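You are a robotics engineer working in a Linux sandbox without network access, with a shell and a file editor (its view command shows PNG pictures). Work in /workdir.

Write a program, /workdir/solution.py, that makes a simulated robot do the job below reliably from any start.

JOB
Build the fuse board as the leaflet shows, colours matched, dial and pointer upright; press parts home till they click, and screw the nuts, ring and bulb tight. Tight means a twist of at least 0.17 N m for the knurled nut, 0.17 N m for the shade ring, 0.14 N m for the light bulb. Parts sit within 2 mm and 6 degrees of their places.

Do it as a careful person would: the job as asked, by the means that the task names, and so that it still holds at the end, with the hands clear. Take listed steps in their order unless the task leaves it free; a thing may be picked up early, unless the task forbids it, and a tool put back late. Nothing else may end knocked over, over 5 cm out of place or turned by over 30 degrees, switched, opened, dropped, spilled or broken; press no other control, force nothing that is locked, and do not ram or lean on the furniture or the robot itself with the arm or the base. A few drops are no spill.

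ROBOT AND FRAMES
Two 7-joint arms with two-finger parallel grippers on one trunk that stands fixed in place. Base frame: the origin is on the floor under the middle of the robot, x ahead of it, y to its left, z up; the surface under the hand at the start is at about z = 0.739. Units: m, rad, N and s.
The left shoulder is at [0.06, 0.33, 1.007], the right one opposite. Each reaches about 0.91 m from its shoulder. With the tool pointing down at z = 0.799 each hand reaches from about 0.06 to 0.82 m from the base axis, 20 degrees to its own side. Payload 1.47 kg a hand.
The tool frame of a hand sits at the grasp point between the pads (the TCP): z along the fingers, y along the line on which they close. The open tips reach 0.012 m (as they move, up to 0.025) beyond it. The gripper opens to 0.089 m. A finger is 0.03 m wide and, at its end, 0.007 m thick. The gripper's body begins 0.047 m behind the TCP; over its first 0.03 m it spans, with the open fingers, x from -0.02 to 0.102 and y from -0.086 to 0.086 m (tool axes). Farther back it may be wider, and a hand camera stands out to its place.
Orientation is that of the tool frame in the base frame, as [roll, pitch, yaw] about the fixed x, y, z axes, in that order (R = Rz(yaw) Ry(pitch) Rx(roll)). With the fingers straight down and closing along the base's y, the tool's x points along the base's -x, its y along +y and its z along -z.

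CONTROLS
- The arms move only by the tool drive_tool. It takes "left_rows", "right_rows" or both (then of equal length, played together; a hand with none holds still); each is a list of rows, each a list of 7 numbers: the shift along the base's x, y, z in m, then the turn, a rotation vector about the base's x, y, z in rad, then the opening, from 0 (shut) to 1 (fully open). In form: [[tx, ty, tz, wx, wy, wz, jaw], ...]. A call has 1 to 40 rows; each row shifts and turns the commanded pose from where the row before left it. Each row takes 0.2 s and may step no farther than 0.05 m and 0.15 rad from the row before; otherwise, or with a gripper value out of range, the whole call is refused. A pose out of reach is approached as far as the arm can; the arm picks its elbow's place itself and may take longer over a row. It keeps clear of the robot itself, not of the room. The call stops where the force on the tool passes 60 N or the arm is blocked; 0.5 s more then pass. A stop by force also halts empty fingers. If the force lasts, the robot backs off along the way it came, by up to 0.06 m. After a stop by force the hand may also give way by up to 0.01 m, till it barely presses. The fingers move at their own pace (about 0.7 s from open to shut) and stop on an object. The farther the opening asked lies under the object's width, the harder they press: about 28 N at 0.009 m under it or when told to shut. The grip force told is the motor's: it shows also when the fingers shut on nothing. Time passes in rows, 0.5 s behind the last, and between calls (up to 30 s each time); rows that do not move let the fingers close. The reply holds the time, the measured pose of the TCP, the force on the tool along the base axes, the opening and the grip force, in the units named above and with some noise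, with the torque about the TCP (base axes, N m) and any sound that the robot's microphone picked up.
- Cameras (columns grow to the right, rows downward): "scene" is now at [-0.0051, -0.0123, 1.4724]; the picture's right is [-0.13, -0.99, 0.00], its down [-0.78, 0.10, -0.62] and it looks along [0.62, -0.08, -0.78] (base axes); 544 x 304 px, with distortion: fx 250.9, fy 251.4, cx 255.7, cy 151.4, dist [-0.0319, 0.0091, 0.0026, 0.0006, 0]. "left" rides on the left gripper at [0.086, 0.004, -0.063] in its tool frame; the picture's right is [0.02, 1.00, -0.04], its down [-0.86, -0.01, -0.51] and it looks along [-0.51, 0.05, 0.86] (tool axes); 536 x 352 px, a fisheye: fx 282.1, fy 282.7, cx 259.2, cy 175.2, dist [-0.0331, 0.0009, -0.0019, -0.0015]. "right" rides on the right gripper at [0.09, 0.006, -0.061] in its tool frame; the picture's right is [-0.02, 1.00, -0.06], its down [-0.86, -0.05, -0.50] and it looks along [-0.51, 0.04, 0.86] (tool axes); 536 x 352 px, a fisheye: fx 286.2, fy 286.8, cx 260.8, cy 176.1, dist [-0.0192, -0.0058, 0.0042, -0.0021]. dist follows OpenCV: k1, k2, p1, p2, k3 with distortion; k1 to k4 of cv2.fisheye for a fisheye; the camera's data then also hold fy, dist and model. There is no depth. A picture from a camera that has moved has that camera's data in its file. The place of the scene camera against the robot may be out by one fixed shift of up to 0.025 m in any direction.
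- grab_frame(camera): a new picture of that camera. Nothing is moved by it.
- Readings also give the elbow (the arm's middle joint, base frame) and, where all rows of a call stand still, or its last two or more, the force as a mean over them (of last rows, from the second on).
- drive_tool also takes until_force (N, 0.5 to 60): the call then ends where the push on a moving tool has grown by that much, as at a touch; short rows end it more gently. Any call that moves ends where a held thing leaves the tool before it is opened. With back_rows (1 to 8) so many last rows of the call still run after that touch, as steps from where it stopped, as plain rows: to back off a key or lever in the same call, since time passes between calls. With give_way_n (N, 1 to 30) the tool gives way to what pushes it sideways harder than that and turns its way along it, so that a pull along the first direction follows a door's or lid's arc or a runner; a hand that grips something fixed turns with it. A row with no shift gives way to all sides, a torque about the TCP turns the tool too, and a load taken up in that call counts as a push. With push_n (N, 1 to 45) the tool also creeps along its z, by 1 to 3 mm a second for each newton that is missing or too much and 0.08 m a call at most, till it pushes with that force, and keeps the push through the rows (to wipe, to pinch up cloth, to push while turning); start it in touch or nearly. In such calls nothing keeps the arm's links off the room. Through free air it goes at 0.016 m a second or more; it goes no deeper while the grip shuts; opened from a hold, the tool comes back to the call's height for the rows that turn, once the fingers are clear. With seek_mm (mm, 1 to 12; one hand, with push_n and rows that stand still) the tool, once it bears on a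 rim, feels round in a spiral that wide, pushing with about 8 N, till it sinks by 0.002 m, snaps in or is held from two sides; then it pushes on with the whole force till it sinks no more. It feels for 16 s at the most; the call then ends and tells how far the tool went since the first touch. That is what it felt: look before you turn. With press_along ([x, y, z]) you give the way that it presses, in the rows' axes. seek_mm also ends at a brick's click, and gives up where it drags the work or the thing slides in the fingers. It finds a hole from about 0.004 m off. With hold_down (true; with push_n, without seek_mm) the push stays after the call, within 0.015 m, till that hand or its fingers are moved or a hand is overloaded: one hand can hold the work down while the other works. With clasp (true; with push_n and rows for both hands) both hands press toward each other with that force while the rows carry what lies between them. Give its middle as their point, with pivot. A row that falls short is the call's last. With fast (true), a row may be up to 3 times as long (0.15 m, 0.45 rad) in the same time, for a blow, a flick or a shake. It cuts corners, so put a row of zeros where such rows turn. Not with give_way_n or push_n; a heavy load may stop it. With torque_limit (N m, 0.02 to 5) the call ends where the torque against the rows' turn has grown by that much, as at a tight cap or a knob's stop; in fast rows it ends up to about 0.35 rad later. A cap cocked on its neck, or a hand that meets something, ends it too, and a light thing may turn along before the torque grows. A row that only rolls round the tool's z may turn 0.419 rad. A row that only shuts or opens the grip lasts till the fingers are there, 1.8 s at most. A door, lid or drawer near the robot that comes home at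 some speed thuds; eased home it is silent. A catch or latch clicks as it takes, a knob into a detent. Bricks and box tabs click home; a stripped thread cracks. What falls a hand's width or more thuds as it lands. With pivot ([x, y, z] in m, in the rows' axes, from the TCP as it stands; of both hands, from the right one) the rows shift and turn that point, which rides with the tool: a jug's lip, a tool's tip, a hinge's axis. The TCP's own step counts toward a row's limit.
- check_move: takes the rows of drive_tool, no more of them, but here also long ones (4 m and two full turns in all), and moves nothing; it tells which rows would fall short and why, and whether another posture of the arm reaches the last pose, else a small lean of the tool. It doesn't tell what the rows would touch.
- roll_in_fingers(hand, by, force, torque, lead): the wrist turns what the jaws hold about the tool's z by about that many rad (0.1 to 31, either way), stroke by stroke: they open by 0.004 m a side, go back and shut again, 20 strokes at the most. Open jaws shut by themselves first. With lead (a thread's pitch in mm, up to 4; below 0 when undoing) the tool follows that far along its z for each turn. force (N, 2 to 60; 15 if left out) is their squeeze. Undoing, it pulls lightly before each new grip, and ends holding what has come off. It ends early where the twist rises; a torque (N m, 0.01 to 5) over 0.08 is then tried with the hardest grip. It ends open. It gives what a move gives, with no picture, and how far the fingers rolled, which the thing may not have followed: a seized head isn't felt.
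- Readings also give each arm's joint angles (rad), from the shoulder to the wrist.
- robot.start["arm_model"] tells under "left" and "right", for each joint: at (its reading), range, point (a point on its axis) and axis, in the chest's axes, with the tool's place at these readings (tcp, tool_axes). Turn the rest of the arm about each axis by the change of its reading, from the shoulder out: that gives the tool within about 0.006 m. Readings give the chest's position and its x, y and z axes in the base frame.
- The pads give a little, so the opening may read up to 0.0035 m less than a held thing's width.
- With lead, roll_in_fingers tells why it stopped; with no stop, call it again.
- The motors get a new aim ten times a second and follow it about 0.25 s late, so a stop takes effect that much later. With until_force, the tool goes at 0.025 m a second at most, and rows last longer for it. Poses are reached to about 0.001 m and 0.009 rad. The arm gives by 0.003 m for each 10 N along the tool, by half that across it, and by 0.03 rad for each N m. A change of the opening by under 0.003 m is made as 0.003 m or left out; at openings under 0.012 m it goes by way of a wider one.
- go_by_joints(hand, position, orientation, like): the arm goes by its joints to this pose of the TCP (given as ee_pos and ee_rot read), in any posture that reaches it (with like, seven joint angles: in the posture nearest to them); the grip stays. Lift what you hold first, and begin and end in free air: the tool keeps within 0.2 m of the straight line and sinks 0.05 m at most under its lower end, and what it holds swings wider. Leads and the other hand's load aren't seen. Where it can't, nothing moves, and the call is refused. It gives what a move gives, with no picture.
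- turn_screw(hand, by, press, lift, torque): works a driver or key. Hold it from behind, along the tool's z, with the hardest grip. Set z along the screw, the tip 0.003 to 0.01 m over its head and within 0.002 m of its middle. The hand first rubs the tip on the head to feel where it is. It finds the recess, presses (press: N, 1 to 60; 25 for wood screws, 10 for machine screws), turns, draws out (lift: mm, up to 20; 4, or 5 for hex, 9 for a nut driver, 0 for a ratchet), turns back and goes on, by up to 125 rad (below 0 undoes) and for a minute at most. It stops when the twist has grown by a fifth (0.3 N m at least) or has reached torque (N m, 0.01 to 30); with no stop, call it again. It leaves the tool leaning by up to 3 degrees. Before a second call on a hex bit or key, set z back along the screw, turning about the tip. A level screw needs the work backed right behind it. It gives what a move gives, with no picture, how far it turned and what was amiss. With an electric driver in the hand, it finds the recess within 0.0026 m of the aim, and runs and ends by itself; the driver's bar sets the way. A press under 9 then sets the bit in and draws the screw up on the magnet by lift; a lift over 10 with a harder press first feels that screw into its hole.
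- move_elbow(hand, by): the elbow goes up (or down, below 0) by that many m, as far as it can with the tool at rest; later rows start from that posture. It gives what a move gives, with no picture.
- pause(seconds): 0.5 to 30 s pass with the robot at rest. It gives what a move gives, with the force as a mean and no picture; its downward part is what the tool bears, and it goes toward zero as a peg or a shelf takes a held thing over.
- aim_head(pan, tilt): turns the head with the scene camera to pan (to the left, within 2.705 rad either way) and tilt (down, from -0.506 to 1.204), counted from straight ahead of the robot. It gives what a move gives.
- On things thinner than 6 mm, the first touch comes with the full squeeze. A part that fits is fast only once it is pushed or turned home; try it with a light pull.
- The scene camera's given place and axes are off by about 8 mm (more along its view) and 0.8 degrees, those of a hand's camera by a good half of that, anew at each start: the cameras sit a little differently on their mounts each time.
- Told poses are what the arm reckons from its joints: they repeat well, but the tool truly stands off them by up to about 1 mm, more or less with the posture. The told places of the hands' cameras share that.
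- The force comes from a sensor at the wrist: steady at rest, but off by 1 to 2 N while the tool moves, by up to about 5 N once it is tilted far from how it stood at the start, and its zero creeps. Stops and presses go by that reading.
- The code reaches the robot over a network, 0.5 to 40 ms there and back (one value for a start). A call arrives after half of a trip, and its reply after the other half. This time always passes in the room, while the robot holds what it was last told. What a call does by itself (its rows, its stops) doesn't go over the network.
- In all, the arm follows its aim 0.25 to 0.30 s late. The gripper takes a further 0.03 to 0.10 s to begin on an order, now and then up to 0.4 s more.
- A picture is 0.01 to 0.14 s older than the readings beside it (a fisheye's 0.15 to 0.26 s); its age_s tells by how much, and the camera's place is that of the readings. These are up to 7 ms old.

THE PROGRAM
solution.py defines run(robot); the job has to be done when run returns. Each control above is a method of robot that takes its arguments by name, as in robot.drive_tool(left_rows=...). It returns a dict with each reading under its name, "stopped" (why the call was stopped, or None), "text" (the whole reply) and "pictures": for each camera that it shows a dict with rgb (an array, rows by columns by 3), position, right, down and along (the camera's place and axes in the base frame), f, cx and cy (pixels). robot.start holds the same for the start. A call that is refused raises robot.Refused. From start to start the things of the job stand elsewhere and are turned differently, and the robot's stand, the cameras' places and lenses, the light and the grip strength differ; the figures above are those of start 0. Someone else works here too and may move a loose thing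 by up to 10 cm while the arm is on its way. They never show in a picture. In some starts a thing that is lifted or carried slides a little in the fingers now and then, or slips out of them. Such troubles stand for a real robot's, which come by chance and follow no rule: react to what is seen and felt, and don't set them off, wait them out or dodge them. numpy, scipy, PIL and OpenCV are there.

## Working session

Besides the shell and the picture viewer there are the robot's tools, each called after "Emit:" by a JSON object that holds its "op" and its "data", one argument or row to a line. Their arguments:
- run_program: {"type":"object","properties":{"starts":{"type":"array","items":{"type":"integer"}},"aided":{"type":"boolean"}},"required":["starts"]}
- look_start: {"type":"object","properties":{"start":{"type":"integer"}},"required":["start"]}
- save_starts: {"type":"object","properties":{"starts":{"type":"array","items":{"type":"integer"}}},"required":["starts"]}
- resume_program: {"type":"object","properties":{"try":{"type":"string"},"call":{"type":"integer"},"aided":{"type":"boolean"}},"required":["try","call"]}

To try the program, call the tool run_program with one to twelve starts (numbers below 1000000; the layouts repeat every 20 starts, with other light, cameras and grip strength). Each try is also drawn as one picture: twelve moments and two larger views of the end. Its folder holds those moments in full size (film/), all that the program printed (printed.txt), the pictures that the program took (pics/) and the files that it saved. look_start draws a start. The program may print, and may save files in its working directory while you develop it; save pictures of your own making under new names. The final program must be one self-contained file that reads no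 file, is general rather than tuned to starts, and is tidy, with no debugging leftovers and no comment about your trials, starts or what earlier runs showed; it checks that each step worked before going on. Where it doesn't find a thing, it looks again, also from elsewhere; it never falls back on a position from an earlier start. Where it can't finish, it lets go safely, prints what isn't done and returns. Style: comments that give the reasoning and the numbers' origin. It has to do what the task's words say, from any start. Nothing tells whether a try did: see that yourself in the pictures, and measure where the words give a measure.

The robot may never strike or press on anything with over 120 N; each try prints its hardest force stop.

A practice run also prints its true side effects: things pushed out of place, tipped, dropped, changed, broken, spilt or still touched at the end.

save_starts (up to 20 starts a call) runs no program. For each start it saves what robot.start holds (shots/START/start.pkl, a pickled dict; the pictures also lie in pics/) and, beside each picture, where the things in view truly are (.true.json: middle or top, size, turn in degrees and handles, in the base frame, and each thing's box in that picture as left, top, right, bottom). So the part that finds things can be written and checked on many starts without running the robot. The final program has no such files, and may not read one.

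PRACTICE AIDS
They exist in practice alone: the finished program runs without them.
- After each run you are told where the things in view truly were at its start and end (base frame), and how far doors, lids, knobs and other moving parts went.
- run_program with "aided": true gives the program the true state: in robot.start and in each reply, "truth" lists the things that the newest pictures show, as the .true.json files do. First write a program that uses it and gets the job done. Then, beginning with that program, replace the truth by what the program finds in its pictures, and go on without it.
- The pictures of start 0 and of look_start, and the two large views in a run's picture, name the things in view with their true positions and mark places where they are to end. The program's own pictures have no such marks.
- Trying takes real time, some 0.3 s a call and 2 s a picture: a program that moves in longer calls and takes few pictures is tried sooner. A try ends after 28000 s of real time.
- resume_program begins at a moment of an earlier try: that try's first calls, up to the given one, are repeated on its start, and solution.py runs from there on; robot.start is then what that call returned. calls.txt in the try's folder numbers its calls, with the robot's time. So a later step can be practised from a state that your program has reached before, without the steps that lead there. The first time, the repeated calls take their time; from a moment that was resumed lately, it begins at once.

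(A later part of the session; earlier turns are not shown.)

```bash
cd /workdir; ls; wc -l src/*.py; cat src/a_head.py src/f_arm.py
```

```text
cache
dev
pics
runs
shots
solution.py
src
start0
t.py
v
    95 src/a_head.py
   276 src/b_shapes.py
   193 src/c_view.py
    73 src/d_kin.py
   166 src/e_bench.py
   296 src/f_arm.py
   121 src/g_kinds.py
   163 src/h_find.py
   196 src/i_plan.py
   248 src/j_scene.py
   163 src/k_errand.py
   350 src/l_job.py
  2340 total
"""Builds the fuse board from the loose parts on the bench.

Lengths are metres, except in the drawings of the parts: those are millimetres of a kit whose
board is 330 mm long. A kit differs from it by one common factor, which is measured on the board.
"""
import collections
import contextlib
import itertools

import cv2
import numpy as np
from scipy import ndimage
from scipy.spatial.transform import Rotation

cv2.setNumThreads(1)

MM = 0.001
DEG = np.pi / 180
X, Y, Z = np.eye(3)
CHANCE = np.random.default_rng(0)       # varies a retry


class Trouble(Exception):
    """A step did not work out; the caller looks again and retries."""


# ---------------------------------------------------------------------------------------------
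# Poses are 4 x 4 matrices.

def unit(v):
    return v / (np.linalg.norm(v, axis=-1, keepdims=True) + 1e-12)


def dot(a, b):
    return np.einsum('...i,...i->...', a, b)


def cross(a, b):
    return a[..., [1, 2, 0]] * b[..., [2, 0, 1]] - a[..., [2, 0, 1]] * b[..., [1, 2, 0]]


def wrap(angle):
    return (angle + np.pi) % (2 * np.pi) - np.pi


def pose(at=(0, 0, 0), axes=np.eye(3)):
    T = np.eye(4)
    T[:3, :3], T[:3, 3] = axes, at
    return T


def turn(vector):
    return pose(axes=cv2.Rodrigues(np.array(vector, float))[0])


def turn_of(T):
    return Rotation.from_matrix(T[:3, :3]).as_rotvec()


def inverse(T):
    return pose(-T[:3, :3].T @ T[:3, 3], T[:3, :3].T)


def apply(T, points):
    return np.asarray(points) @ T[:3, :3].T + T[:3, 3]


def nudged(T, shift=(0, 0, 0), spin=(0, 0, 0)):
    """T shifted along, and turned in place about, the outer frame's axes."""
    return pose(T[:3, 3] + shift, turn(spin)[:3, :3] @ T[:3, :3])


def distance(A, B):
    return np.linalg.norm(A[:3, 3] - B[:3, 3])


def angle_between(a, b):
    return np.arccos(np.clip(dot(unit(a), unit(b)), -1, 1))


def swing(a, b):
    """The shortest turn that takes direction a to direction b."""
    return unit(cross(a, b)) * angle_between(a, b)


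def circle(n):
    a = np.arange(n) * 2 * np.pi / n
    return np.stack([np.cos(a), np.sin(a), 0 * a], 1)


def spread(a, b, step):
    """The middles of equal pieces of the line from a to b, each at most one step long."""
    a, b = np.array(a, float), np.array(b, float)
    n = max(1, int(np.ceil(np.linalg.norm(b - a) / step)))
    return a + np.multiply.outer((np.arange(n) + 0.5) / n, b - a)


# ---------------------------------------------------------------------------------------------
# Moving one arm.

TOUCH = 4       # N; the force reads up to 2 N off while the tool moves
SLACK = 0.012   # the open fingers stand so much wider than the part
STROKE = 0.022  # what a 30 mm pad has to spare


def raised(T, height):
    return pose(height * Z) @ T


def tool_down(yaw, lean=0.0):
    """The tool pointing down with its camera towards yaw, its fingers leaning to that side."""
    return turn(yaw * Z) @ turn(np.pi * X) @ turn(lean * Y)


class Arm:
    def __init__(self, robot, side, bench):
        self.robot, self.side, self.bench, self.other = robot, side, bench, None
        # The left elbow has to lean away from the wall.
        self.swivels = (0.3, 0.7, 1.1) if side == 'left' else (0.0,)
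        self.jaw, self.clicks, self.camera_error = 1.0, 0, np.eye(4)
        self.read(robot.start)
        self.parked = self.joints
        self.camera = inverse(self.tool) @ self.view(robot.start).told

    def read(self, reply):
        def value(name):
            return np.array(reply[f'{self.side}_{name}'])

        self.tool = pose(value('ee_pos'), Rotation.from_euler('xyz', value('ee_rot')).as_matrix())
        self.joints, self.gap = value('joint angles'), value('finger_gap')
        self.force, self.torque, self.stopped = value('ft_force'), value('torque'), reply.get('stopped')

    def ask(self, control, **arguments):
        try:
            reply = getattr(self.robot, control)(**arguments)
        except self.robot.Refused as refusal:
            say('REFUSED', self.side, arguments, self.joints)  # DEV
            raise Trouble(f'{control} was refused ({refusal})') from None
        # A part snaps as it goes home, and pops if it comes out again.
        heard = ' '.join(line for line in reply['text'].splitlines() if line.startswith('heard'))
        self.clicks += heard.count('snap') - heard.count('pop')
        return reply

    def call(self, control, **arguments):
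        reply = self.ask(control, **arguments)
        self.read(reply)
        log_call(self, reply, control, arguments)  # DEV

    def view(self, reply):
        return View(reply['pictures'][self.side], self.side, self.tool, self.gap, self.camera_error)

    def look(self):
        # A picture is up to 0.26 s old, so the arm has to stand first.
        self.drive()
        reply = self.ask('grab_frame', camera=self.side)
        log_picture(self, reply)  # DEV
        return self.view(reply)

    def drive(self, shift=(0, 0, 0), spin=(0, 0, 0), gap=None, step=0.03, rows=1, **options):
        """A straight move in equal rows."""
        if gap is not None:
            self.jaw = float(np.clip(gap / FULL_GAP, 0, 1))
        rows = int(max(rows, np.ceil(np.linalg.norm(shift) / step), np.ceil(np.linalg.norm(spin) / 0.1)))
        rows = min(rows, 40)
        row = [*map(float, np.r_[shift, spin] / rows), self.jaw]
        self.call('drive_tool', **{self.side + '_rows': [row] * rows}, **options)

    def open(self):
        if self.jaw < 1:
            self.drive(gap=FULL_GAP)

    def move(self, goal, **options):
        self.drive(goal[:3, 3] - self.tool[:3, 3], turn_of(goal @ inverse(self.tool)), **options)

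    def reach(self, goal, **options):
        """Moves to a pose, and takes out the millimetre by which a move falls short."""
        for _ in range(3):
            self.move(goal, **options)
            if self.stopped or distance(self.tool, goal) < 0.3 * MM:
                break
        if self.stopped or distance(self.tool, goal) > 3 * MM:
            raise Trouble('the hand was held up')

    def feel_to(self, goal, slowly=0.008):
        """Goes down to a pose, the last stretch slowly; a touch ends it. Tells the way left."""
        for short, step in ((slowly, 0.005), (0, 0.002)):
            if self.tool[2, 3] > goal[2, 3] + short + 0.3 * MM:
                self.move(raised(goal, short), step=step, until_force=TOUCH)
                if self.stopped:
                    break
        return self.tool[2, 3] - goal[2, 3]

    def rise_to(self, height):
        for _ in range(2):
            if self.tool[2, 3] < height - 3 * MM:
                self.drive((height - self.tool[2, 3]) * Z, step=0.02)

    def press(self, force, enough, seek=False):
        """From a touch, bears down with a growing force till enough() holds; then eases off.

        The arm gives by 0.5 mm for each newton, and outwards by half of that. So each step aims
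        towards the shoulder, and yields to the side force, which would else shove the board away.
        With seek, the tool then slides round in a widening spiral, to find a hole close by.
        """
        zero, aim = self.force, self.tool[:3, 3].copy()
        slant = 0.45 * unit((SHOULDER[self.side] - aim) * (1, 1, 0)) - Z

        def shifts():
            for _ in range(20):
                load = self.force - zero
                if load[2] > force - 1:
                    break
                # The robot gives up a move that lags its aim by 4 cm, so far out the rest is one shove.
                if np.linalg.norm(lag := aim - self.tool[:3, 3]) > 0.03:
                    yield lag * min(0.8, force / max(1, load[2]) - 1)
                    break
                yield (min(6, 0.6 * (force - load[2]) + 0.5) * slant + 0.5 * load * (1, 1, 0)) * MM
            if seek:
                spiral = np.tile(circle(6), (3, 1)) * np.linspace(1.3, 4, 18)[:, None] * MM
                yield from np.diff(spiral, axis=0, prepend=0, append=0)

        for shift in shifts():
            aim += shift
            self.drive(shift, rows=1 + (np.linalg.norm(shift) < 0.008))
            if self.stopped or enough():
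                break
        for _ in range(8):
            load = self.force - zero
            if load[2] < 2 and np.linalg.norm(load) < 4:
                break
            self.drive((-0.55 * max(0, load[2]) * slant + 0.4 * load * (1, 1, 0)) * MM, step=0.01)

    def stroke(self, count, force):
        """Turns the round part between the open fingers clockwise, each pad stroking it in turn.

        It takes count strokes and a few more, till they drag. It ends centred on the part, as felt.
        """
        self.drive(rows=4)
        zero, middle = self.force, self.tool
        across, sides = middle[:3, 1], {1: SLACK / 2, -1: -SLACK / 2}
        along = cross(Z, across)

        def go(side, aside):
            self.move(nudged(middle, side * STROKE / 2 * along + aside * across), step=0.004)

        go(-1, 0)
        for number in range(count + 6):
            side = (-1) ** number
            go(-side, sides[side] - side * 2 * MM)
            # The arm only follows in steps of a millimetre.
            for _ in range(8):
                if side * (zero - self.force) @ across > force:
                    break
                self.drive(side * 1.05 * MM * across)
            self.drive(side * STROKE * along, step=0.004)
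            sides[side] = (self.tool - middle)[:3, 3] @ across
            say('stroke', number, 'at %.1f N %.1f drag %.1f' % (sides[side] / MM, side * (zero - self.force) @ across, side * (zero - self.force) @ along))  # DEV
            drag = side * (zero - self.force) @ along
            self.drive(-side * 4 * MM * across)
            if number >= count and drag > force + 1:
                break
        centre = nudged(middle, np.mean(list(sides.values())) * across)
        for _ in range(8):
            self.move(centre)
            if abs((self.tool - centre)[:3, 3] @ across) < 0.2 * MM:
                break

    def twist(self, torque, width, axis):
        """Grips the part between the fingers gently and turns it on by degrees. Tells whether it bore the twist."""
        self.drive(gap=width + 4 * MM, rows=4)
        zero, twists = self.torque[2], [0.0]
        self.drive(gap=width + 0.3 * MM)
        self.drive(gap=0)
        # A single reading is 0.02 N m off at times, so it takes two in a row.
        while len(twists) < (60 if max(twists) > 0.06 else 12) and min(twists[-2:]) < torque:
            angle = 0.03 if twists[-1] < 0.6 * torque else 0.012 if twists[-1] < torque + 0.05 else 0
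            self.drive(spin=-angle * Z, pivot=((axis - self.tool[:3, 3]) * (1, 1, 0)).tolist())
            twists.append(self.torque[2] - zero)
        self.drive(gap=width + SLACK)
        say('twists', np.round(twists[1:], 2))  # DEV
        return min(twists[-2:]) >= torque

    def postures(self, tools, rise=0.0):
        """Joint angles for each pose raised by rise, from where the arm can go straight down to it.

        They are NaN where there are none that keep the links clear. The other arm counts as parked.
        """
        joints = np.full((len(tools), 7), np.nan)
        for bend, swivel in itertools.product((1, -1), self.swivels):
            wanted, below = np.flatnonzero(np.isnan(joints[:, 0])), None
            for height in sorted({0, rise}):
                found = joint_angles(self.side, raised(tools[wanted], height), swivel, bend)
                # With a nearly straight wrist, a short move of the tool would whirl the forearm.
                good = np.abs(found[:, 5]) > 0.2
                if below is not None:
                    good &= np.abs(found - below).max(1) < 0.7
                good[good] = self.bench.arm_room(self, found[good], self.other.parked) > 0
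                wanted, below = wanted[good], found[good]
            joints[wanted] = below
        return joints

    def rooms(self, joints, load):
        """What the links, the gripper and the load have to spare on their way, for each posture."""
        tools, bench = link_frames(self.side, joints)[2], self.bench
        points = carried(tools, np.vstack([finger_points(self.gap)[:20], *load]))
        return (bench.arm_room(self, joints, self.other.joints), bench.hand_room(tools, self.gap, 1) - 0.012,
                bench.headroom(points, 1).min(1) - 0.012,
                points[..., 2].min(1) - bench.top - 0.06)       # a part may have been moved unseen

    def way_is_clear(self, start, end, load):
        joints = np.linspace(start, end, 3 + int(np.abs(end - start).max() / 0.06))
        tools = link_frames(self.side, joints)[2]
        # An end that is already tight may be left, or reached, without coming any closer.
        free = all(room.min() > min(0, room[0], room[-1]) - 2 * MM for room in self.rooms(joints, load))
        path = tools[:, :3, 3]
        line = np.linspace(path[0], path[-1], 20)
        astray = np.linalg.norm(path[:, None] - line, axis=2).min(1).max()
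        return free and astray < 0.18 and path[:, 2].min() > line[:, 2].min() - 0.04

    def routes(self, joints, load):
        """Clear ways to a posture, as lists of way points: the fewest and the lowest first."""
        start, goal = self.joints, link_frames(self.side, joints)[2][0]
        if self.way_is_clear(start, joints, load):
            yield []
        halfway = link_frames(self.side, (start + joints) / 2)[2][0]
        ready = pose(SHOULDER[self.side] * (1, 0.5, 1) + (0.36, 0, 0.03))
        tools = [nudged(T, lift * Z + back * unit(SHOULDER[self.side] - T[:3, 3]))
                 for lift, back in ((0.03, 0), (0.06, 0), (0.1, 0.02), (0.17, 0.08))
                 for T in (halfway, self.tool, goal)]
        ways = self.postures(np.array(tools + [ready @ tool_down(yaw) for yaw in (0, -1.6, 1.6)]))
        ways = np.vstack([(start + joints) / 2, ways[~np.isnan(ways[:, 0])]])
        # Close to the wall the elbow needs a detour too; postures picked by chance provide it.
        for count in (0, 150, 600):
            tries = np.vstack([ways, np.linspace(start, joints, count) + CHANCE.normal(0, 0.4, (count, 7))])
            tries = tries[within_limits(tries * JOINT_SIGN[self.side]) & (np.min(self.rooms(tries, load), 0) > 0)]
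            detours = np.linalg.norm(tries - start, axis=1) + np.linalg.norm(tries - joints, axis=1)
            tries = tries[np.argsort(link_frames(self.side, tries)[2][:, 2, 3] + 0.05 * detours)]
            firsts = [q for q in tries if self.way_is_clear(start, q, load)]
            yield from ([q] for q in firsts if self.way_is_clear(q, joints, load))
            lasts = [q for q in tries if self.way_is_clear(q, joints, load)]
            pairs = sorted(itertools.product(firsts, lasts), key=lambda pair: np.linalg.norm(pair[0] - pair[1]))
            yield from (pair for pair in pairs[:300] if self.way_is_clear(*pair, load))

    def travel(self, joints, load=()):
        """Goes to a posture by the joints. load: points of a held part, in the tool's frame."""
        start = self.joints
        for stops in itertools.islice(self.routes(joints, load), 3):
            with contextlib.suppress(Trouble):
                for q in [*stops, joints]:
                    T = link_frames(self.side, q)[2][0]
                    self.call('go_by_joints', hand=self.side, position=T[:3, 3].tolist(), like=q.tolist(),
                              orientation=Rotation.from_matrix(T[:3, :3]).as_euler('xyz').tolist())
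                    if self.stopped or (len(load) and self.gap < 5 * MM):
                        break
                else:
                    return
            if self.joints is not start:
                raise Trouble('the way was cut short')
        raise Trouble('there is no clear way')

    def go_to_best(self, tools, costs):
        """Goes to the cheapest of these poses that it can, counting the joints' way as a cost."""
        joints = self.postures(tools)
        costs = costs + 0.04 * np.abs(joints - self.joints).max(1)
        costs[np.isnan(costs) | (self.bench.hand_room(tools, FULL_GAP, 1) < 0.02)] = np.inf
        for i in np.argsort(costs)[:min(6, np.isfinite(costs).sum())]:
            with contextlib.suppress(Trouble):
                return self.travel(joints[i])
        raise Trouble('no pose within reach')

    def park(self):
        """Draws the hand back before its own shoulder, out of the other's way."""
        side = np.sign(SHOULDER[self.side][1])
        places = [(0.3, side * y, 1.08) for y in (0.48, 0.42, 0.36, 0.3, 0.24)]
        if np.linalg.norm(self.tool[:3, 3] - places, axis=1).min() > 0.01:
            self.go_to_best(np.array([pose(at) @ tool_down(0) for at in places]), np.arange(5.0))
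        self.parked = self.joints

    def look_at(self, point, span, jitter=0.0):
        """A picture of a point, from as steeply above and as near to span away as the arm can."""
        tools, costs = [], []
        outward = np.arctan2(*(point - SHOULDER[self.side])[1::-1])
        for slant, yaw in [(0, 0), *itertools.product((0.2, 0.4, 0.6, 0.8), (-0.5, 0, 0.5))]:
            sight = pose(point) @ tool_down(outward + yaw, slant)
            for roll, farther in itertools.product(np.arange(-3, 5) * np.pi / 4, (0, 0.04, 0.08, 0.13)):
                # The picture's up is the tool's x.
                tools.append(sight @ pose(-(span + farther) * Z) @ turn((roll + np.pi / 2) * Z))
                costs.append(slant ** 2 + 3 * farther + 0.02 * abs(roll))
        stale = [distance(T, self.tool @ self.camera) < 0.06 for T in tools]
        self.go_to_best(np.array(tools) @ inverse(self.camera), costs + jitter * (CHANCE.random(len(costs)) + stale))
        return self.look()
```

```bash
cd /workdir; cat src/k_errand.py src/l_job.py
```

```text
# ---------------------------------------------------------------------------------------------
# One move of one part.

class Gone(Trouble):
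    """The part has been moved or has fallen; it is to be looked for near this place."""

    def __init__(self, why, part, place):
        super().__init__(why)
        self.part, self.place = part, place


class Errand:
    """patience widens what passes for a sound hold, once that has been refused a few times."""

    def __init__(self, scene, part, move, patience=1.0):
        self.scene, self.part, self.move, self.patience = scene, part, move, patience
        self.arm, self.shape, self.held = move.arm, part.kind.shape, move.held

    def holds(self):
        return self.arm.jaw == 0 and self.arm.gap > 5 * MM

    def check_hold(self):
        if self.arm.stopped:
            self.arm.drive(rows=3)      # emptied fingers take a moment to shut
        if not self.holds():
            raise Gone('it slipped out of the fingers', self.part, self.last_held_at)
        self.last_held_at = self.arm.tool[:3, 3]

    def in_hand(self, view, before):
        """The held part's seeming pose in the tool's frame, and how far off before that is (pixels).

        One camera can't tell where along its line of sight the part is, so this only serves to
        notice a slide, not to make up for it.
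        """
        x, y, z = view.tool[:3, :3].T
        freedom = np.array([np.r_[x, 0, 0, 0], np.r_[y, 0, 0, 0], np.r_[z, 0, 0, 0], np.r_[0, 0, 0, y]])
        before = view.tool @ before
        fits = [fit(self.shape, before, [view], freedom, (3, 3, 2, 2))]
        fits += [fit(self.shape, nudged(before, slide * (x + z)), [view], freedom, (9, 6, 4, 3, 2))
                 for slide in (0, 3 * MM, -3 * MM, 6 * MM)]
        merits = [view.agreement(self.shape, T) + 0.15 * (T is fits[0]) for T in fits]
        best = fits[np.argmax(merits)]
        shift = view.project(apply(best, self.shape.outer)) - view.project(apply(before, self.shape.outer))
        say('in hand', np.round(merits, 2), 'px %.1f' % np.linalg.norm(shift, axis=1).mean(), check(view, self.part.kind, view.tool @ self.held))  # DEV
        return inverse(view.tool) @ best, np.linalg.norm(shift, axis=1).mean() if max(merits) > 0.35 else 12

    def grip(self):
        arm, move = self.arm, self.move
        if arm.feel_to(move.pick, 0.02) > 3 * MM:
            raise Trouble('the fingers met something')
        if arm.stopped:
            arm.drive(1.5 * MM * Z)
        self.held = pose(apply(inverse(arm.tool), move.pick[:3, 3]) * (1, 0, 1)) @ move.held
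        self.last_held_at = arm.tool[:3, 3]
        arm.drive(gap=0)
        if not self.holds():
            raise Gone('the fingers shut on nothing', self.part, self.part.spot)
        if abs(arm.gap - move.width) > 3.5 * MM * self.patience:
            arm.drive(gap=move.opening)
            raise Trouble('the grip is askew')

    def take(self):
        arm, move, part = self.arm, self.move, self.part
        self.grip()
        if move.final:
            self.seen, off = self.in_hand(arm.look(), self.held)
            if off > 8 * self.patience:
                arm.drive(gap=move.opening)
                raise Trouble('it is not held as planned')
        if part.seated:
            free = arm.force[2]
            arm.drive(0.008 * Z, step=0.002, until_force=2 * TOUCH)
            if arm.stopped or arm.force[2] < free - 2:
                arm.move(move.pick, step=0.002)
                arm.drive(gap=move.opening)
                raise Trouble('it is stuck, and the board would come up with it')
        self.scene.bench.vacate([(self.shape, part.pose)])
        arm.drive(RISE * Z, step=0.02)
        self.check_hold()

    def carry(self, drop):
        joints = self.arm.postures(drop[None], RISE)[0]
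        try:
            if np.isnan(joints[0]):
                raise Trouble('its place is out of reach')
            self.arm.travel(joints, apply(self.held, self.shape.outer[::3]))
        finally:
            self.check_hold()

    def set_down(self, drop):
        """Lowers the part onto the bench, or back to where it was taken, till it rests."""
        arm, part, back = self.arm, self.part, drop is self.move.pick
        self.carry(drop)
        left = arm.feel_to(raised(drop, -4 * MM), 0.012)
        say('set down at %.1f' % (left / MM - 4))  # DEV
        self.check_hold()
        if left > 0.016 and not back:
            arm.rise_to(drop[2, 3] + RISE)
            raise Trouble('something is in the way')
        arm.drive(gap=arm.gap + SLACK)
        arm.rise_to(drop[2, 3] + RISE)
        if not back:
            part.rest_at(drop @ self.move.held)
            part.rest_at(raised(part.pose, self.scene.bench.top - part.ground))

    def work_in(self, drop, rim, enough):
        """Lowers the part into its seat; rim is the way that is left if it stays on top. Tells the way left."""
        arm = self.arm
        left = arm.feel_to(drop, rim + 0.004)
        for _ in range(4):
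            start = arm.tool[2, 3]
            if left < enough or not self.holds():
                break
            # On a chamfer a push is enough; on the flat it has to feel its way.
            arm.press(6, lambda: arm.tool[2, 3] < start - 1.5 * MM, seek=left > rim - self.margin)
            before, left = left, arm.feel_to(drop, rim)
            say('worked from %.1f to %.1f' % (before / MM, left / MM))  # DEV
            if left > before - MM:
                break
        return left

    def insert(self, seat):
        """Sets the part into its seat and lets go of it."""
        arm, scene, part = self.arm, self.scene, self.part
        self.carry(self.move.drop)
        view, place = arm.look(), inverse(scene.board) @ self.move.drop @ self.move.held
        self.check_hold()
        if self.in_hand(view, self.seen)[1] > 3 * self.patience:
            raise Trouble('it has slid in the fingers')
        if not scene.follow_board(view, [(self.shape, arm.tool @ self.held)]):
            scene.board_lost = True
            raise Trouble('the board has been moved')
        home, self.margin = scene.board @ place @ inverse(self.held), 2.2 * MM
        if part.kind.name == NUT:
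            home, self.margin = self.gauge(home, scene.board @ place), 1.2 * MM
        arm.reach(raised(home, seat.entry + 0.012))
        left = seat.let_go + self.work_in(raised(home, seat.let_go), seat.entry - seat.let_go,
                                          3 * MM if seat.let_go else seat.entry - 4 * MM)
        say('insert left %.1f of %.1f' % (left / MM, seat.entry / MM))  # DEV
        self.check_hold()
        if left > seat.entry - self.margin:
            arm.rise_to(home[2, 3] + RISE)
            raise Trouble('it did not go in')
        arm.drive(gap=self.move.width + SLACK / 2)
        part.rest_at(raised(scene.board @ place, min(left, THREAD) if seat.let_go else left),
                     (scene.board @ place)[2, 3] + seat.floor)

    def gauge(self, home, place):
        """A nut goes only 2 mm onto its stud, so its height is first felt on the link's bridge."""
        arm, scene = self.arm, self.scene
        bridge = apply(scene.board, np.array([*NEUTRAL_AT, PANEL_TOP + 29.8]) * scene.scale * MM)
        touch = nudged(home, bridge - place[:3, 3])
        arm.move(raised(touch, 0.03))
        error = arm.feel_to(raised(touch, -4 * MM)) - 4 * MM
        say('gauge %.1f' % (error / MM))  # DEV
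        self.check_hold()
        arm.drive(0.012 * Z)
        if abs(error) > 3 * MM * self.patience:
            arm.rise_to(home[2, 3] + RISE)
            raise Trouble('it has slid in the fingers')
        return raised(home, error)


# ---------------------------------------------------------------------------------------------
# The job.

FIRM = 48               # N; push fits take up to 42
THREAD = 7 * MM         # ring and bulb stand this high before they are turned
TIGHTER = 0.06          # N m more than the job asks: three times what the wrist misreads
MOST_SETBACKS = 16      # in a row


class Job:
    def __init__(self, scene):
        self.scene, self.bench, self.setbacks = scene, scene.bench, 0

    def build(self):
        scene = self.scene
        for step in STEPS:
            for _ in range(30 * len(step.places)):
                if scene.open_seats(step.name) and self.setbacks < MOST_SETBACKS:
                    try:
                        self.advance(step)
                    except Trouble as trouble:
                        print(f'{step.name}: {trouble}; trying again')
                        self.setbacks += 1
                        self.free_hands()
            if scene.open_seats(step.name):
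                raise Trouble(f'the {step.name} could not be fitted')
        if not self.near_home(scene.board, 0.04):
            with contextlib.suppress(Trouble):
                self.shift_board(lambda board: self.near_home(board, 0.025))

    def near_home(self, board, limit):
        home = self.scene.home
        return distance(board, home) < limit and 0.1 * angle_between(board[:3, 0], home[:3, 0]) < limit

    def advance(self, step):
        """Moves one part of this step: to its seat, or to where it is better placed for that."""
        scene = self.scene
        if scene.board_lost:
            scene.find_board_again()
        if self.setbacks % 5 == 4 or not scene.loose(step.name):
            scene.review(step.name)
        if not scene.loose(step.name):
            raise Trouble('it is nowhere to be seen')
        part = scene.loose(step.name)[-1]
        say('=====', step.name)  # DEV
        if not part.seated:
            self.bring_within_reach(part)
        try:
            move, seat = self.approach(part, lambda: self.plan(part))
            if move.arm:
                self.run_errand(part, move, seat)
            else:
                self.make_room(part)
        except Gone as gone:
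            self.free_hands()
            scene.look_for(gone.part, gone.place)
            raise

    def run_errand(self, part, move, seat):
        scene = self.scene
        errand = Errand(scene, part, move, max(1, self.setbacks / 4))
        errand.take()
        clicks = scene.clicks()
        try:
            errand.insert(seat) if move.final else errand.set_down(move.drop)
        except Trouble:
            if errand.holds():
                errand.set_down(move.pick)
            raise
        if move.final:
            self.fasten(part, move.arm, seat, clicks + seat.step.clicks)
        elif all(part.pose[2, :3] @ rest[2, :3] < 0.999 for rest in part.kind.rests):
            scene.look_for(part, part.spot)

    def seat_for(self, part):
        """The open seat whose colour the part bears."""
        return max(self.scene.open_seats(part.kind.name), key=lambda seat: part.tints.get(seat.colour, 0))

    def plan(self, part):
        scene, seat = self.scene, self.seat_for(part)
        scene.furnish(part)
        planner = Planner(scene.arms, self.bench, part.kind, 0.1 * self.setbacks * (self.setbacks > 1))
        return planner.next_move(part, planner.in_seat(seat, scene.board)), seat

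    def bring_within_reach(self, part):
        """Draws the board nearer, if no hand can work at the part's seat where it stands."""
        scene, seat = self.scene, self.seat_for(part)

        def stretch(board):
            return min(np.linalg.norm(apply(board, seat.pose[:3, 3]) - at) for at in SHOULDER.values())

        scene.furnish(part)
        planner = Planner(scene.arms, self.bench, part.kind)
        if not planner.suits(planner.in_seat(seat, scene.board)):
            self.shift_board(lambda board: stretch(board) < stretch(scene.board) - 0.02)

    def approach(self, part, plan):
        """Brings a hand over the part, and plans the move by what its camera sees from there."""
        looked = None
        for tries in range(6):
            if tries < 5:
                move, seat = plan()
            if not (arm := move.arm):
                break
            hover, joints = raised(move.pick, RISE), arm.postures(move.pick[None], RISE)[0]
            say('plan %.2f' % move.cost, arm.side, 'lean %.0f>%.0f' % tuple(angle_between(T[:3, 2], -Z) / DEG * np.sign(T[2, 0] + 1e-6) for T in (move.pick, move.drop)), 'w%.1f o%.1f' % (move.width / MM, move.opening / MM), move.final, move.drop[:3, 3], seat and seat.colour and (seat.colour, np.round(list(part.tints.values()), 1)))  # DEV
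            if arm is looked and distance(arm.tool, hover) < 0.03 and np.abs(joints - arm.joints).max() < 0.6:
                arm.move(hover, gap=move.opening)
                break
            arm.other.park()
            arm.open()
            arm.travel(joints)
            if not self.scene.confirm(part, arm.look()):
                self.scene.doubts.append((part.kind, part.spot))
                raise Gone('it was not where it had been', part, part.spot)
            looked = arm
        return move, seat

    def make_room(self, part):
        """Where no grip suits a part: first a closer look, then what is next to it is moved away."""
        scene = self.scene
        for jitter in (0.1, 1.0):
            if not scene.confirm(part, scene.overlook(part.spot, 0.2, jitter)):
                raise Gone('it was not where it had been', part, part.spot)
        if self.plan(part)[0].arm:
            return
        gap = scene.beyond_board(part.spot)
        near = [(np.linalg.norm(other.spot - part.spot) - other.kind.shape.radius, other)
                for other in scene.parts if other is not part and other.kind.pinches]
        near = [thing for span, thing in sorted(near + [(gap, None)], key=lambda n: n[0]) if 0 < span < 0.13]
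        if near and (other := near[self.setbacks % len(near)]):
            self.set_aside(other)
        elif near:
            self.shift_board(lambda board: scene.beyond_board(apply(scene.board @ inverse(board), part.spot)) > gap + 0.025)
        raise Trouble('no grip suited it')

    def set_aside(self, part):
        def plan():
            self.scene.furnish()
            planner = Planner(self.scene.arms, self.bench, part.kind)
            aside = planner.on_bench(part.kind.resting(part.pose))
            self.scene.furnish(part)
            return planner.take(part, aside), None

        if (move := self.approach(part, plan)[0]).arm:
            self.run_errand(part, move, None)

    def shift_board(self, suits):
        """Slides the board to the nearest free place that suits, held by its studs or by the block on them."""
        scene, bench, mm = self.scene, self.bench, self.scene.scale * MM
        bench.furnish(scene.things()[1:], scene.things()[:1])
        area = np.mgrid[-170:171:10, -115:116:10, 0:1].reshape(3, -1).T * mm
        changes = sorted(itertools.product(np.mgrid[-8:9, -8:9, 0:1].reshape(3, -1).T * 0.01, np.arange(-2, 3) * 7 * DEG),
                         key=lambda change: np.linalg.norm(change[0]) + 0.06 * abs(change[1]))
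        free = [nudged(scene.board, shift, yaw * Z) for shift, yaw in changes
                if all(bench.headroom(apply(nudged(scene.board, k * shift, k * yaw * Z), area), 0).min() > -MM
                       for k in (1, 0.5))]
        goal = next(filter(suits, free), None)
        scene.furnish()
        handle = Part(scene.kinds[BLOCK if any(seat.step.name == BLOCK for seat in scene.done) else STUDS], {},
                      scene.board @ pose(np.array([*NEUTRAL_AT, PANEL_TOP]) * mm))
        stage = Stage(handle.pose[None], handle.ground)
        move = Planner(scene.arms, bench, handle.kind).moves(stage, stage)[0]
        if goal is None or not (arm := move.arm):
            raise Trouble('the board is awkwardly placed and cannot be moved')
        say('SHIFT BOARD', (goal - scene.board)[:2, 3], turn_of(goal @ inverse(scene.board))[2] / DEG)  # DEV
        grasp = inverse(scene.board) @ move.pick
        arm.other.park()
        arm.open()
        arm.travel(arm.postures(move.pick[None], RISE)[0])
        self.watch_board(arm)
        arm.move(raised(scene.board @ grasp, RISE), gap=move.opening)
        if arm.feel_to(scene.board @ grasp) < 3 * MM:
            arm.drive(gap=0)
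            arm.move(goal @ grasp, step=0.004, rows=8, until_force=20)
            bench.vacate(scene.things()[:1])
            moved = arm.tool @ inverse(grasp)
            scene.board = nudged(scene.board, (moved - scene.board)[:3, 3] * (1, 1, 0),
                                 turn_of(moved @ inverse(scene.board)) * Z)
            arm.drive(gap=move.opening)
        arm.rise_to(move.pick[2, 3] + RISE)
        arm.open()
        self.watch_board(arm)

    def watch_board(self, arm, pivot=None):
        view = arm.look()
        if not self.scene.follow_board(view, pivot=pivot):
            self.scene.find_board_again()
        self.scene.furnish()
        return view

    def free_hands(self):
        """Lifts and opens the hands; what one still holds is first lowered till it rests."""
        for arm in self.scene.arms:
            if arm.jaw == 0 and arm.gap > 5 * MM:
                arm.feel_to(raised(arm.tool, self.bench.top - arm.tool[2, 3]))
                arm.drive(gap=arm.gap + SLACK / 2)
            arm.rise_to(min(arm.tool[2, 3] + RISE, self.bench.top + 0.16))
            arm.open()

    def hover_over(self, tools, costs, rise, gap, arm, crosswise=0):
        """Brings a hand, this one if it can, over the cheapest of these poses. Tells which hand and pose.

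        crosswise weighs that the fingers close across the arm, the way in which it gives most.
        """
        costs = np.where(self.bench.hand_room(raised(tools, 0.03), gap) > 0, costs, np.inf)
        for arm in (arm, arm.other):
            joints = arm.postures(tools, rise)
            totals = np.nan_to_num(costs + 0.3 * np.abs(joints - arm.joints).max(1), nan=np.inf, posinf=np.inf)
            totals += crosswise * np.abs(tools[:, :3, 1] @ unit(tools[0, :3, 3] - SHOULDER[arm.side]))
            if totals[best := totals.argmin()] < np.inf:
                arm.other.park()
                if np.abs(joints[best] - arm.joints).max() > 0.4:
                    arm.travel(joints[best])
                arm.reach(raised(tools[best], rise), gap=gap)
                return arm, tools[best]
        raise Trouble('its seat is out of reach')

    def fasten(self, part, arm, seat, clicks):
        """Drives a part home that sits in its seat. It is fast once the microphone has counted to clicks."""
        scene, step = self.scene, seat.step
        for attempt in range(3):
            tight = self.run_down(arm, part, seat) if step.name == NUT and attempt == 0 else not step.pitch
            view = self.stand_back(arm, part)
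            if not tight and scene.clicks() >= clicks:
                arm, tight = self.screw(arm, part, seat, attempt)
                self.stand_back(arm, part)
            arm, top = self.hover_over_top(arm, part, seat)
            proud = self.feel_top(arm, part, seat, top)
            touch = proud  # DEV
            if scene.clicks() < clicks and -3 * MM < proud < seat.entry:
                if part.kind.symmetry == ONE_WAY:
                    self.check_heading(part, view)
                arm.press(FIRM, lambda: scene.clicks() >= clicks or arm.tool[2, 3] < top[2, 3] - 3 * MM)
                proud = self.feel_top(arm, part, seat, top)
            say('PRESS', step.name, 'lean %.0f touch %.1f end %.1f' % (angle_between(top[:3, 2], -Z) / DEG, touch / MM, proud / MM), scene.clicks() - clicks)  # DEV
            arm.rise_to(top[2, 3] + seat.entry + 0.04)
            # A click is surer than a height, which the arm knows to about 1.5 mm.
            if tight and scene.clicks() >= clicks and abs(proud) < (6 if step.clicks else 2.5) * MM:
                break
            if not -3 * MM < proud < seat.entry:
                raise Trouble('it has left its seat')
        else:
            if step.name in (RING, BULB) and (proud < THREAD - 2 * MM or scene.clicks() < clicks):
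                self.setbacks = MOST_SETBACKS       # it is on its thread: lifting it would tear the holder out
            raise Trouble('it did not go home')
        scene.tick_off(part, seat)
        self.setbacks = 0
        say('fastened', step.name, seat.colour)  # DEV

    def stand_back(self, arm, part):
        """Lifts the hand off a seated part, and sees where the board and the part are by now."""
        scene, place = self.scene, inverse(self.scene.board) @ part.pose
        arm.rise_to(min(arm.tool[2, 3] + RISE, apply(part.pose, part.kind.shape.outer)[:, 2].max() + 0.06))
        arm.open()
        view = self.watch_board(arm, part.pose[:3, 3])
        part.pose = scene.board @ place
        scene.furnish()
        say('seated', check(view, part.kind, part.pose))  # DEV
        return view

    def check_heading(self, part, view):
        T = fit(part.kind.shape, part.pose, [view], UPRIGHT, others=self.scene.things(part))
        say('heading %.1f' % (turn_of(T @ inverse(self.scene.board))[2] / DEG))  # DEV
        if angle_between(T[:3, 1], self.scene.board[:3, 1]) > (4 + self.setbacks / 2) * DEG:
            part.pose = T
            raise Trouble('it sits askew')

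    def hover_over_top(self, arm, part, seat):
        """Brings fingertips over a seated part. Tells the hand, and its pose when it touches the part at home."""
        home = self.scene.board @ seat.pose
        # Open fingers splay under a push; they only serve to feel for the ring round the holder's neck.
        gap, spins, rolls, tools, costs = 1.9 * seat.rim * (part.kind.name == RING), SPINS, [0], [], []
        leans = np.arange(-4, 5) * 8 * DEG
        if part.kind.name == BASE:
            spins, rolls = SPINS[::12], leans       # the fingers' ends have to bridge its slot
        for spin, lean, roll in itertools.product(spins, leans, rolls):
            # Leaning fingers touch with the lowest edge of their ends.
            edge = (-0.014 * np.sign(lean), 0.0065 * np.sign(roll), fingertip(gap))
            tools.append(home @ spin @ pose((-seat.rim * np.sign(lean), 0, seat.top))
                         @ tool_down(0, lean) @ turn(roll * X) @ inverse(pose(edge)))
            costs.append(4 * abs(lean) + 3 * abs(roll))
        return self.hover_over(np.array(tools), np.array(costs), seat.entry + 0.04, gap, arm)

    def feel_top(self, arm, part, seat, top):
        """Tells, and takes into its pose, how far a seated part stands proud."""
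        known = (part.pose - self.scene.board @ seat.pose)[2, 3]
        proud = arm.feel_to(raised(top, -4 * MM), known + 0.008) - 4 * MM
        part.rest_at(raised(part.pose, max(0, proud) - known), part.ground)
        return proud

    def screw(self, arm, part, seat, attempt):
        """Comes down round a seated part and screws it home. Tells the hand, and whether the part is tight.

        A rolling wrist wanders by a millimetre, which levers the holder out of its clips; they bear
        0.5 N m. So ring and bulb are run down by light strokes, and only gripped for the last twist.
        """
        scene, home, width = self.scene, self.scene.board @ seat.pose, part.kind.pinches[0].width
        leans, tools, costs = np.arange(-3, 4) * 8 * DEG * (part.kind.name != NUT), [], []
        for spin, lean in itertools.product(SPINS, leans):
            # The pads meet the part 8 mm from their tips, which stay clear of what is below.
            height = max(seat.floor + 0.01 + 0.015 * abs(lean), seat.top - 0.022)
            tools.append(home @ spin @ pose(height * Z) @ tool_down(0, lean) @ pose((0.008 - fingertip(width)) * Z))
            costs.append(4 * abs(lean))
        scene.furnish(part)
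        rooms = [self.bench.hand_room(np.array([nudged(T, side * STROKE * cross(Z, T[:3, 1])) for T in tools]),
                                      width + SLACK) for side in (-0.5, 0.5)]
        costs = costs - 500 * np.min(rooms, 0).clip(None, 0)
        arm, tool = self.hover_over(np.array(tools), costs, 0.05, width + SLACK, arm, 6)
        if arm.feel_to(tool) > 3 * MM:
            return arm, False
        if part.kind.name == NUT:
            return arm, self.run_down(arm, part, seat)
        strokes = (part.pose - home)[2, 3] / (seat.step.pitch * MM) * np.pi * width / STROKE
        arm.stroke(int(np.clip(strokes - 3, 1, 10)), 1.0 + 0.6 * attempt)
        return arm, arm.twist(seat.step.twist + TIGHTER, width, home[:3, 3])

    def run_down(self, arm, part, seat):
        """Rolls the nut between the upright fingers down its stud. Tells whether it is tight."""
        width, twist = part.kind.pinches[0].width, seat.step.twist + TIGHTER
        height = part.pose[2, 3] + seat.floor + 2 * MM + fingertip(width)
        if arm.feel_to(raised(arm.tool, height - arm.tool[2, 3])) > 3 * MM:
            return False
        for _ in range(5):
            start = arm.tool[2, 3]
            arm.call('roll_in_fingers', hand=arm.side, by=31, torque=twist, lead=seat.step.pitch)
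            say('SCREW went %.1f' % ((start - arm.tool[2, 3]) / MM), arm.stopped)  # DEV
            if arm.twist(twist, width, arm.tool[:3, 3]):
                return True
            if arm.tool[2, 3] > start - MM:
                break
        return False


def run(robot):
    scene, job = Scene(robot), None
    try:
        scene.explore(robot.start)
        job = Job(scene)
        job.build()
    except Trouble as trouble:
        print(f'Stopped: {trouble}.')
    for arm in scene.arms:
        with contextlib.suppress(Trouble):
            arm.park()
    undone = [seat.step.name for seat in scene.seats] if job else [step.name for step in STEPS]
    print('Not done: ' + ', '.join(undone) if undone else 'The fuse board is built.')
    SCENE.append(scene)  # DEV
```

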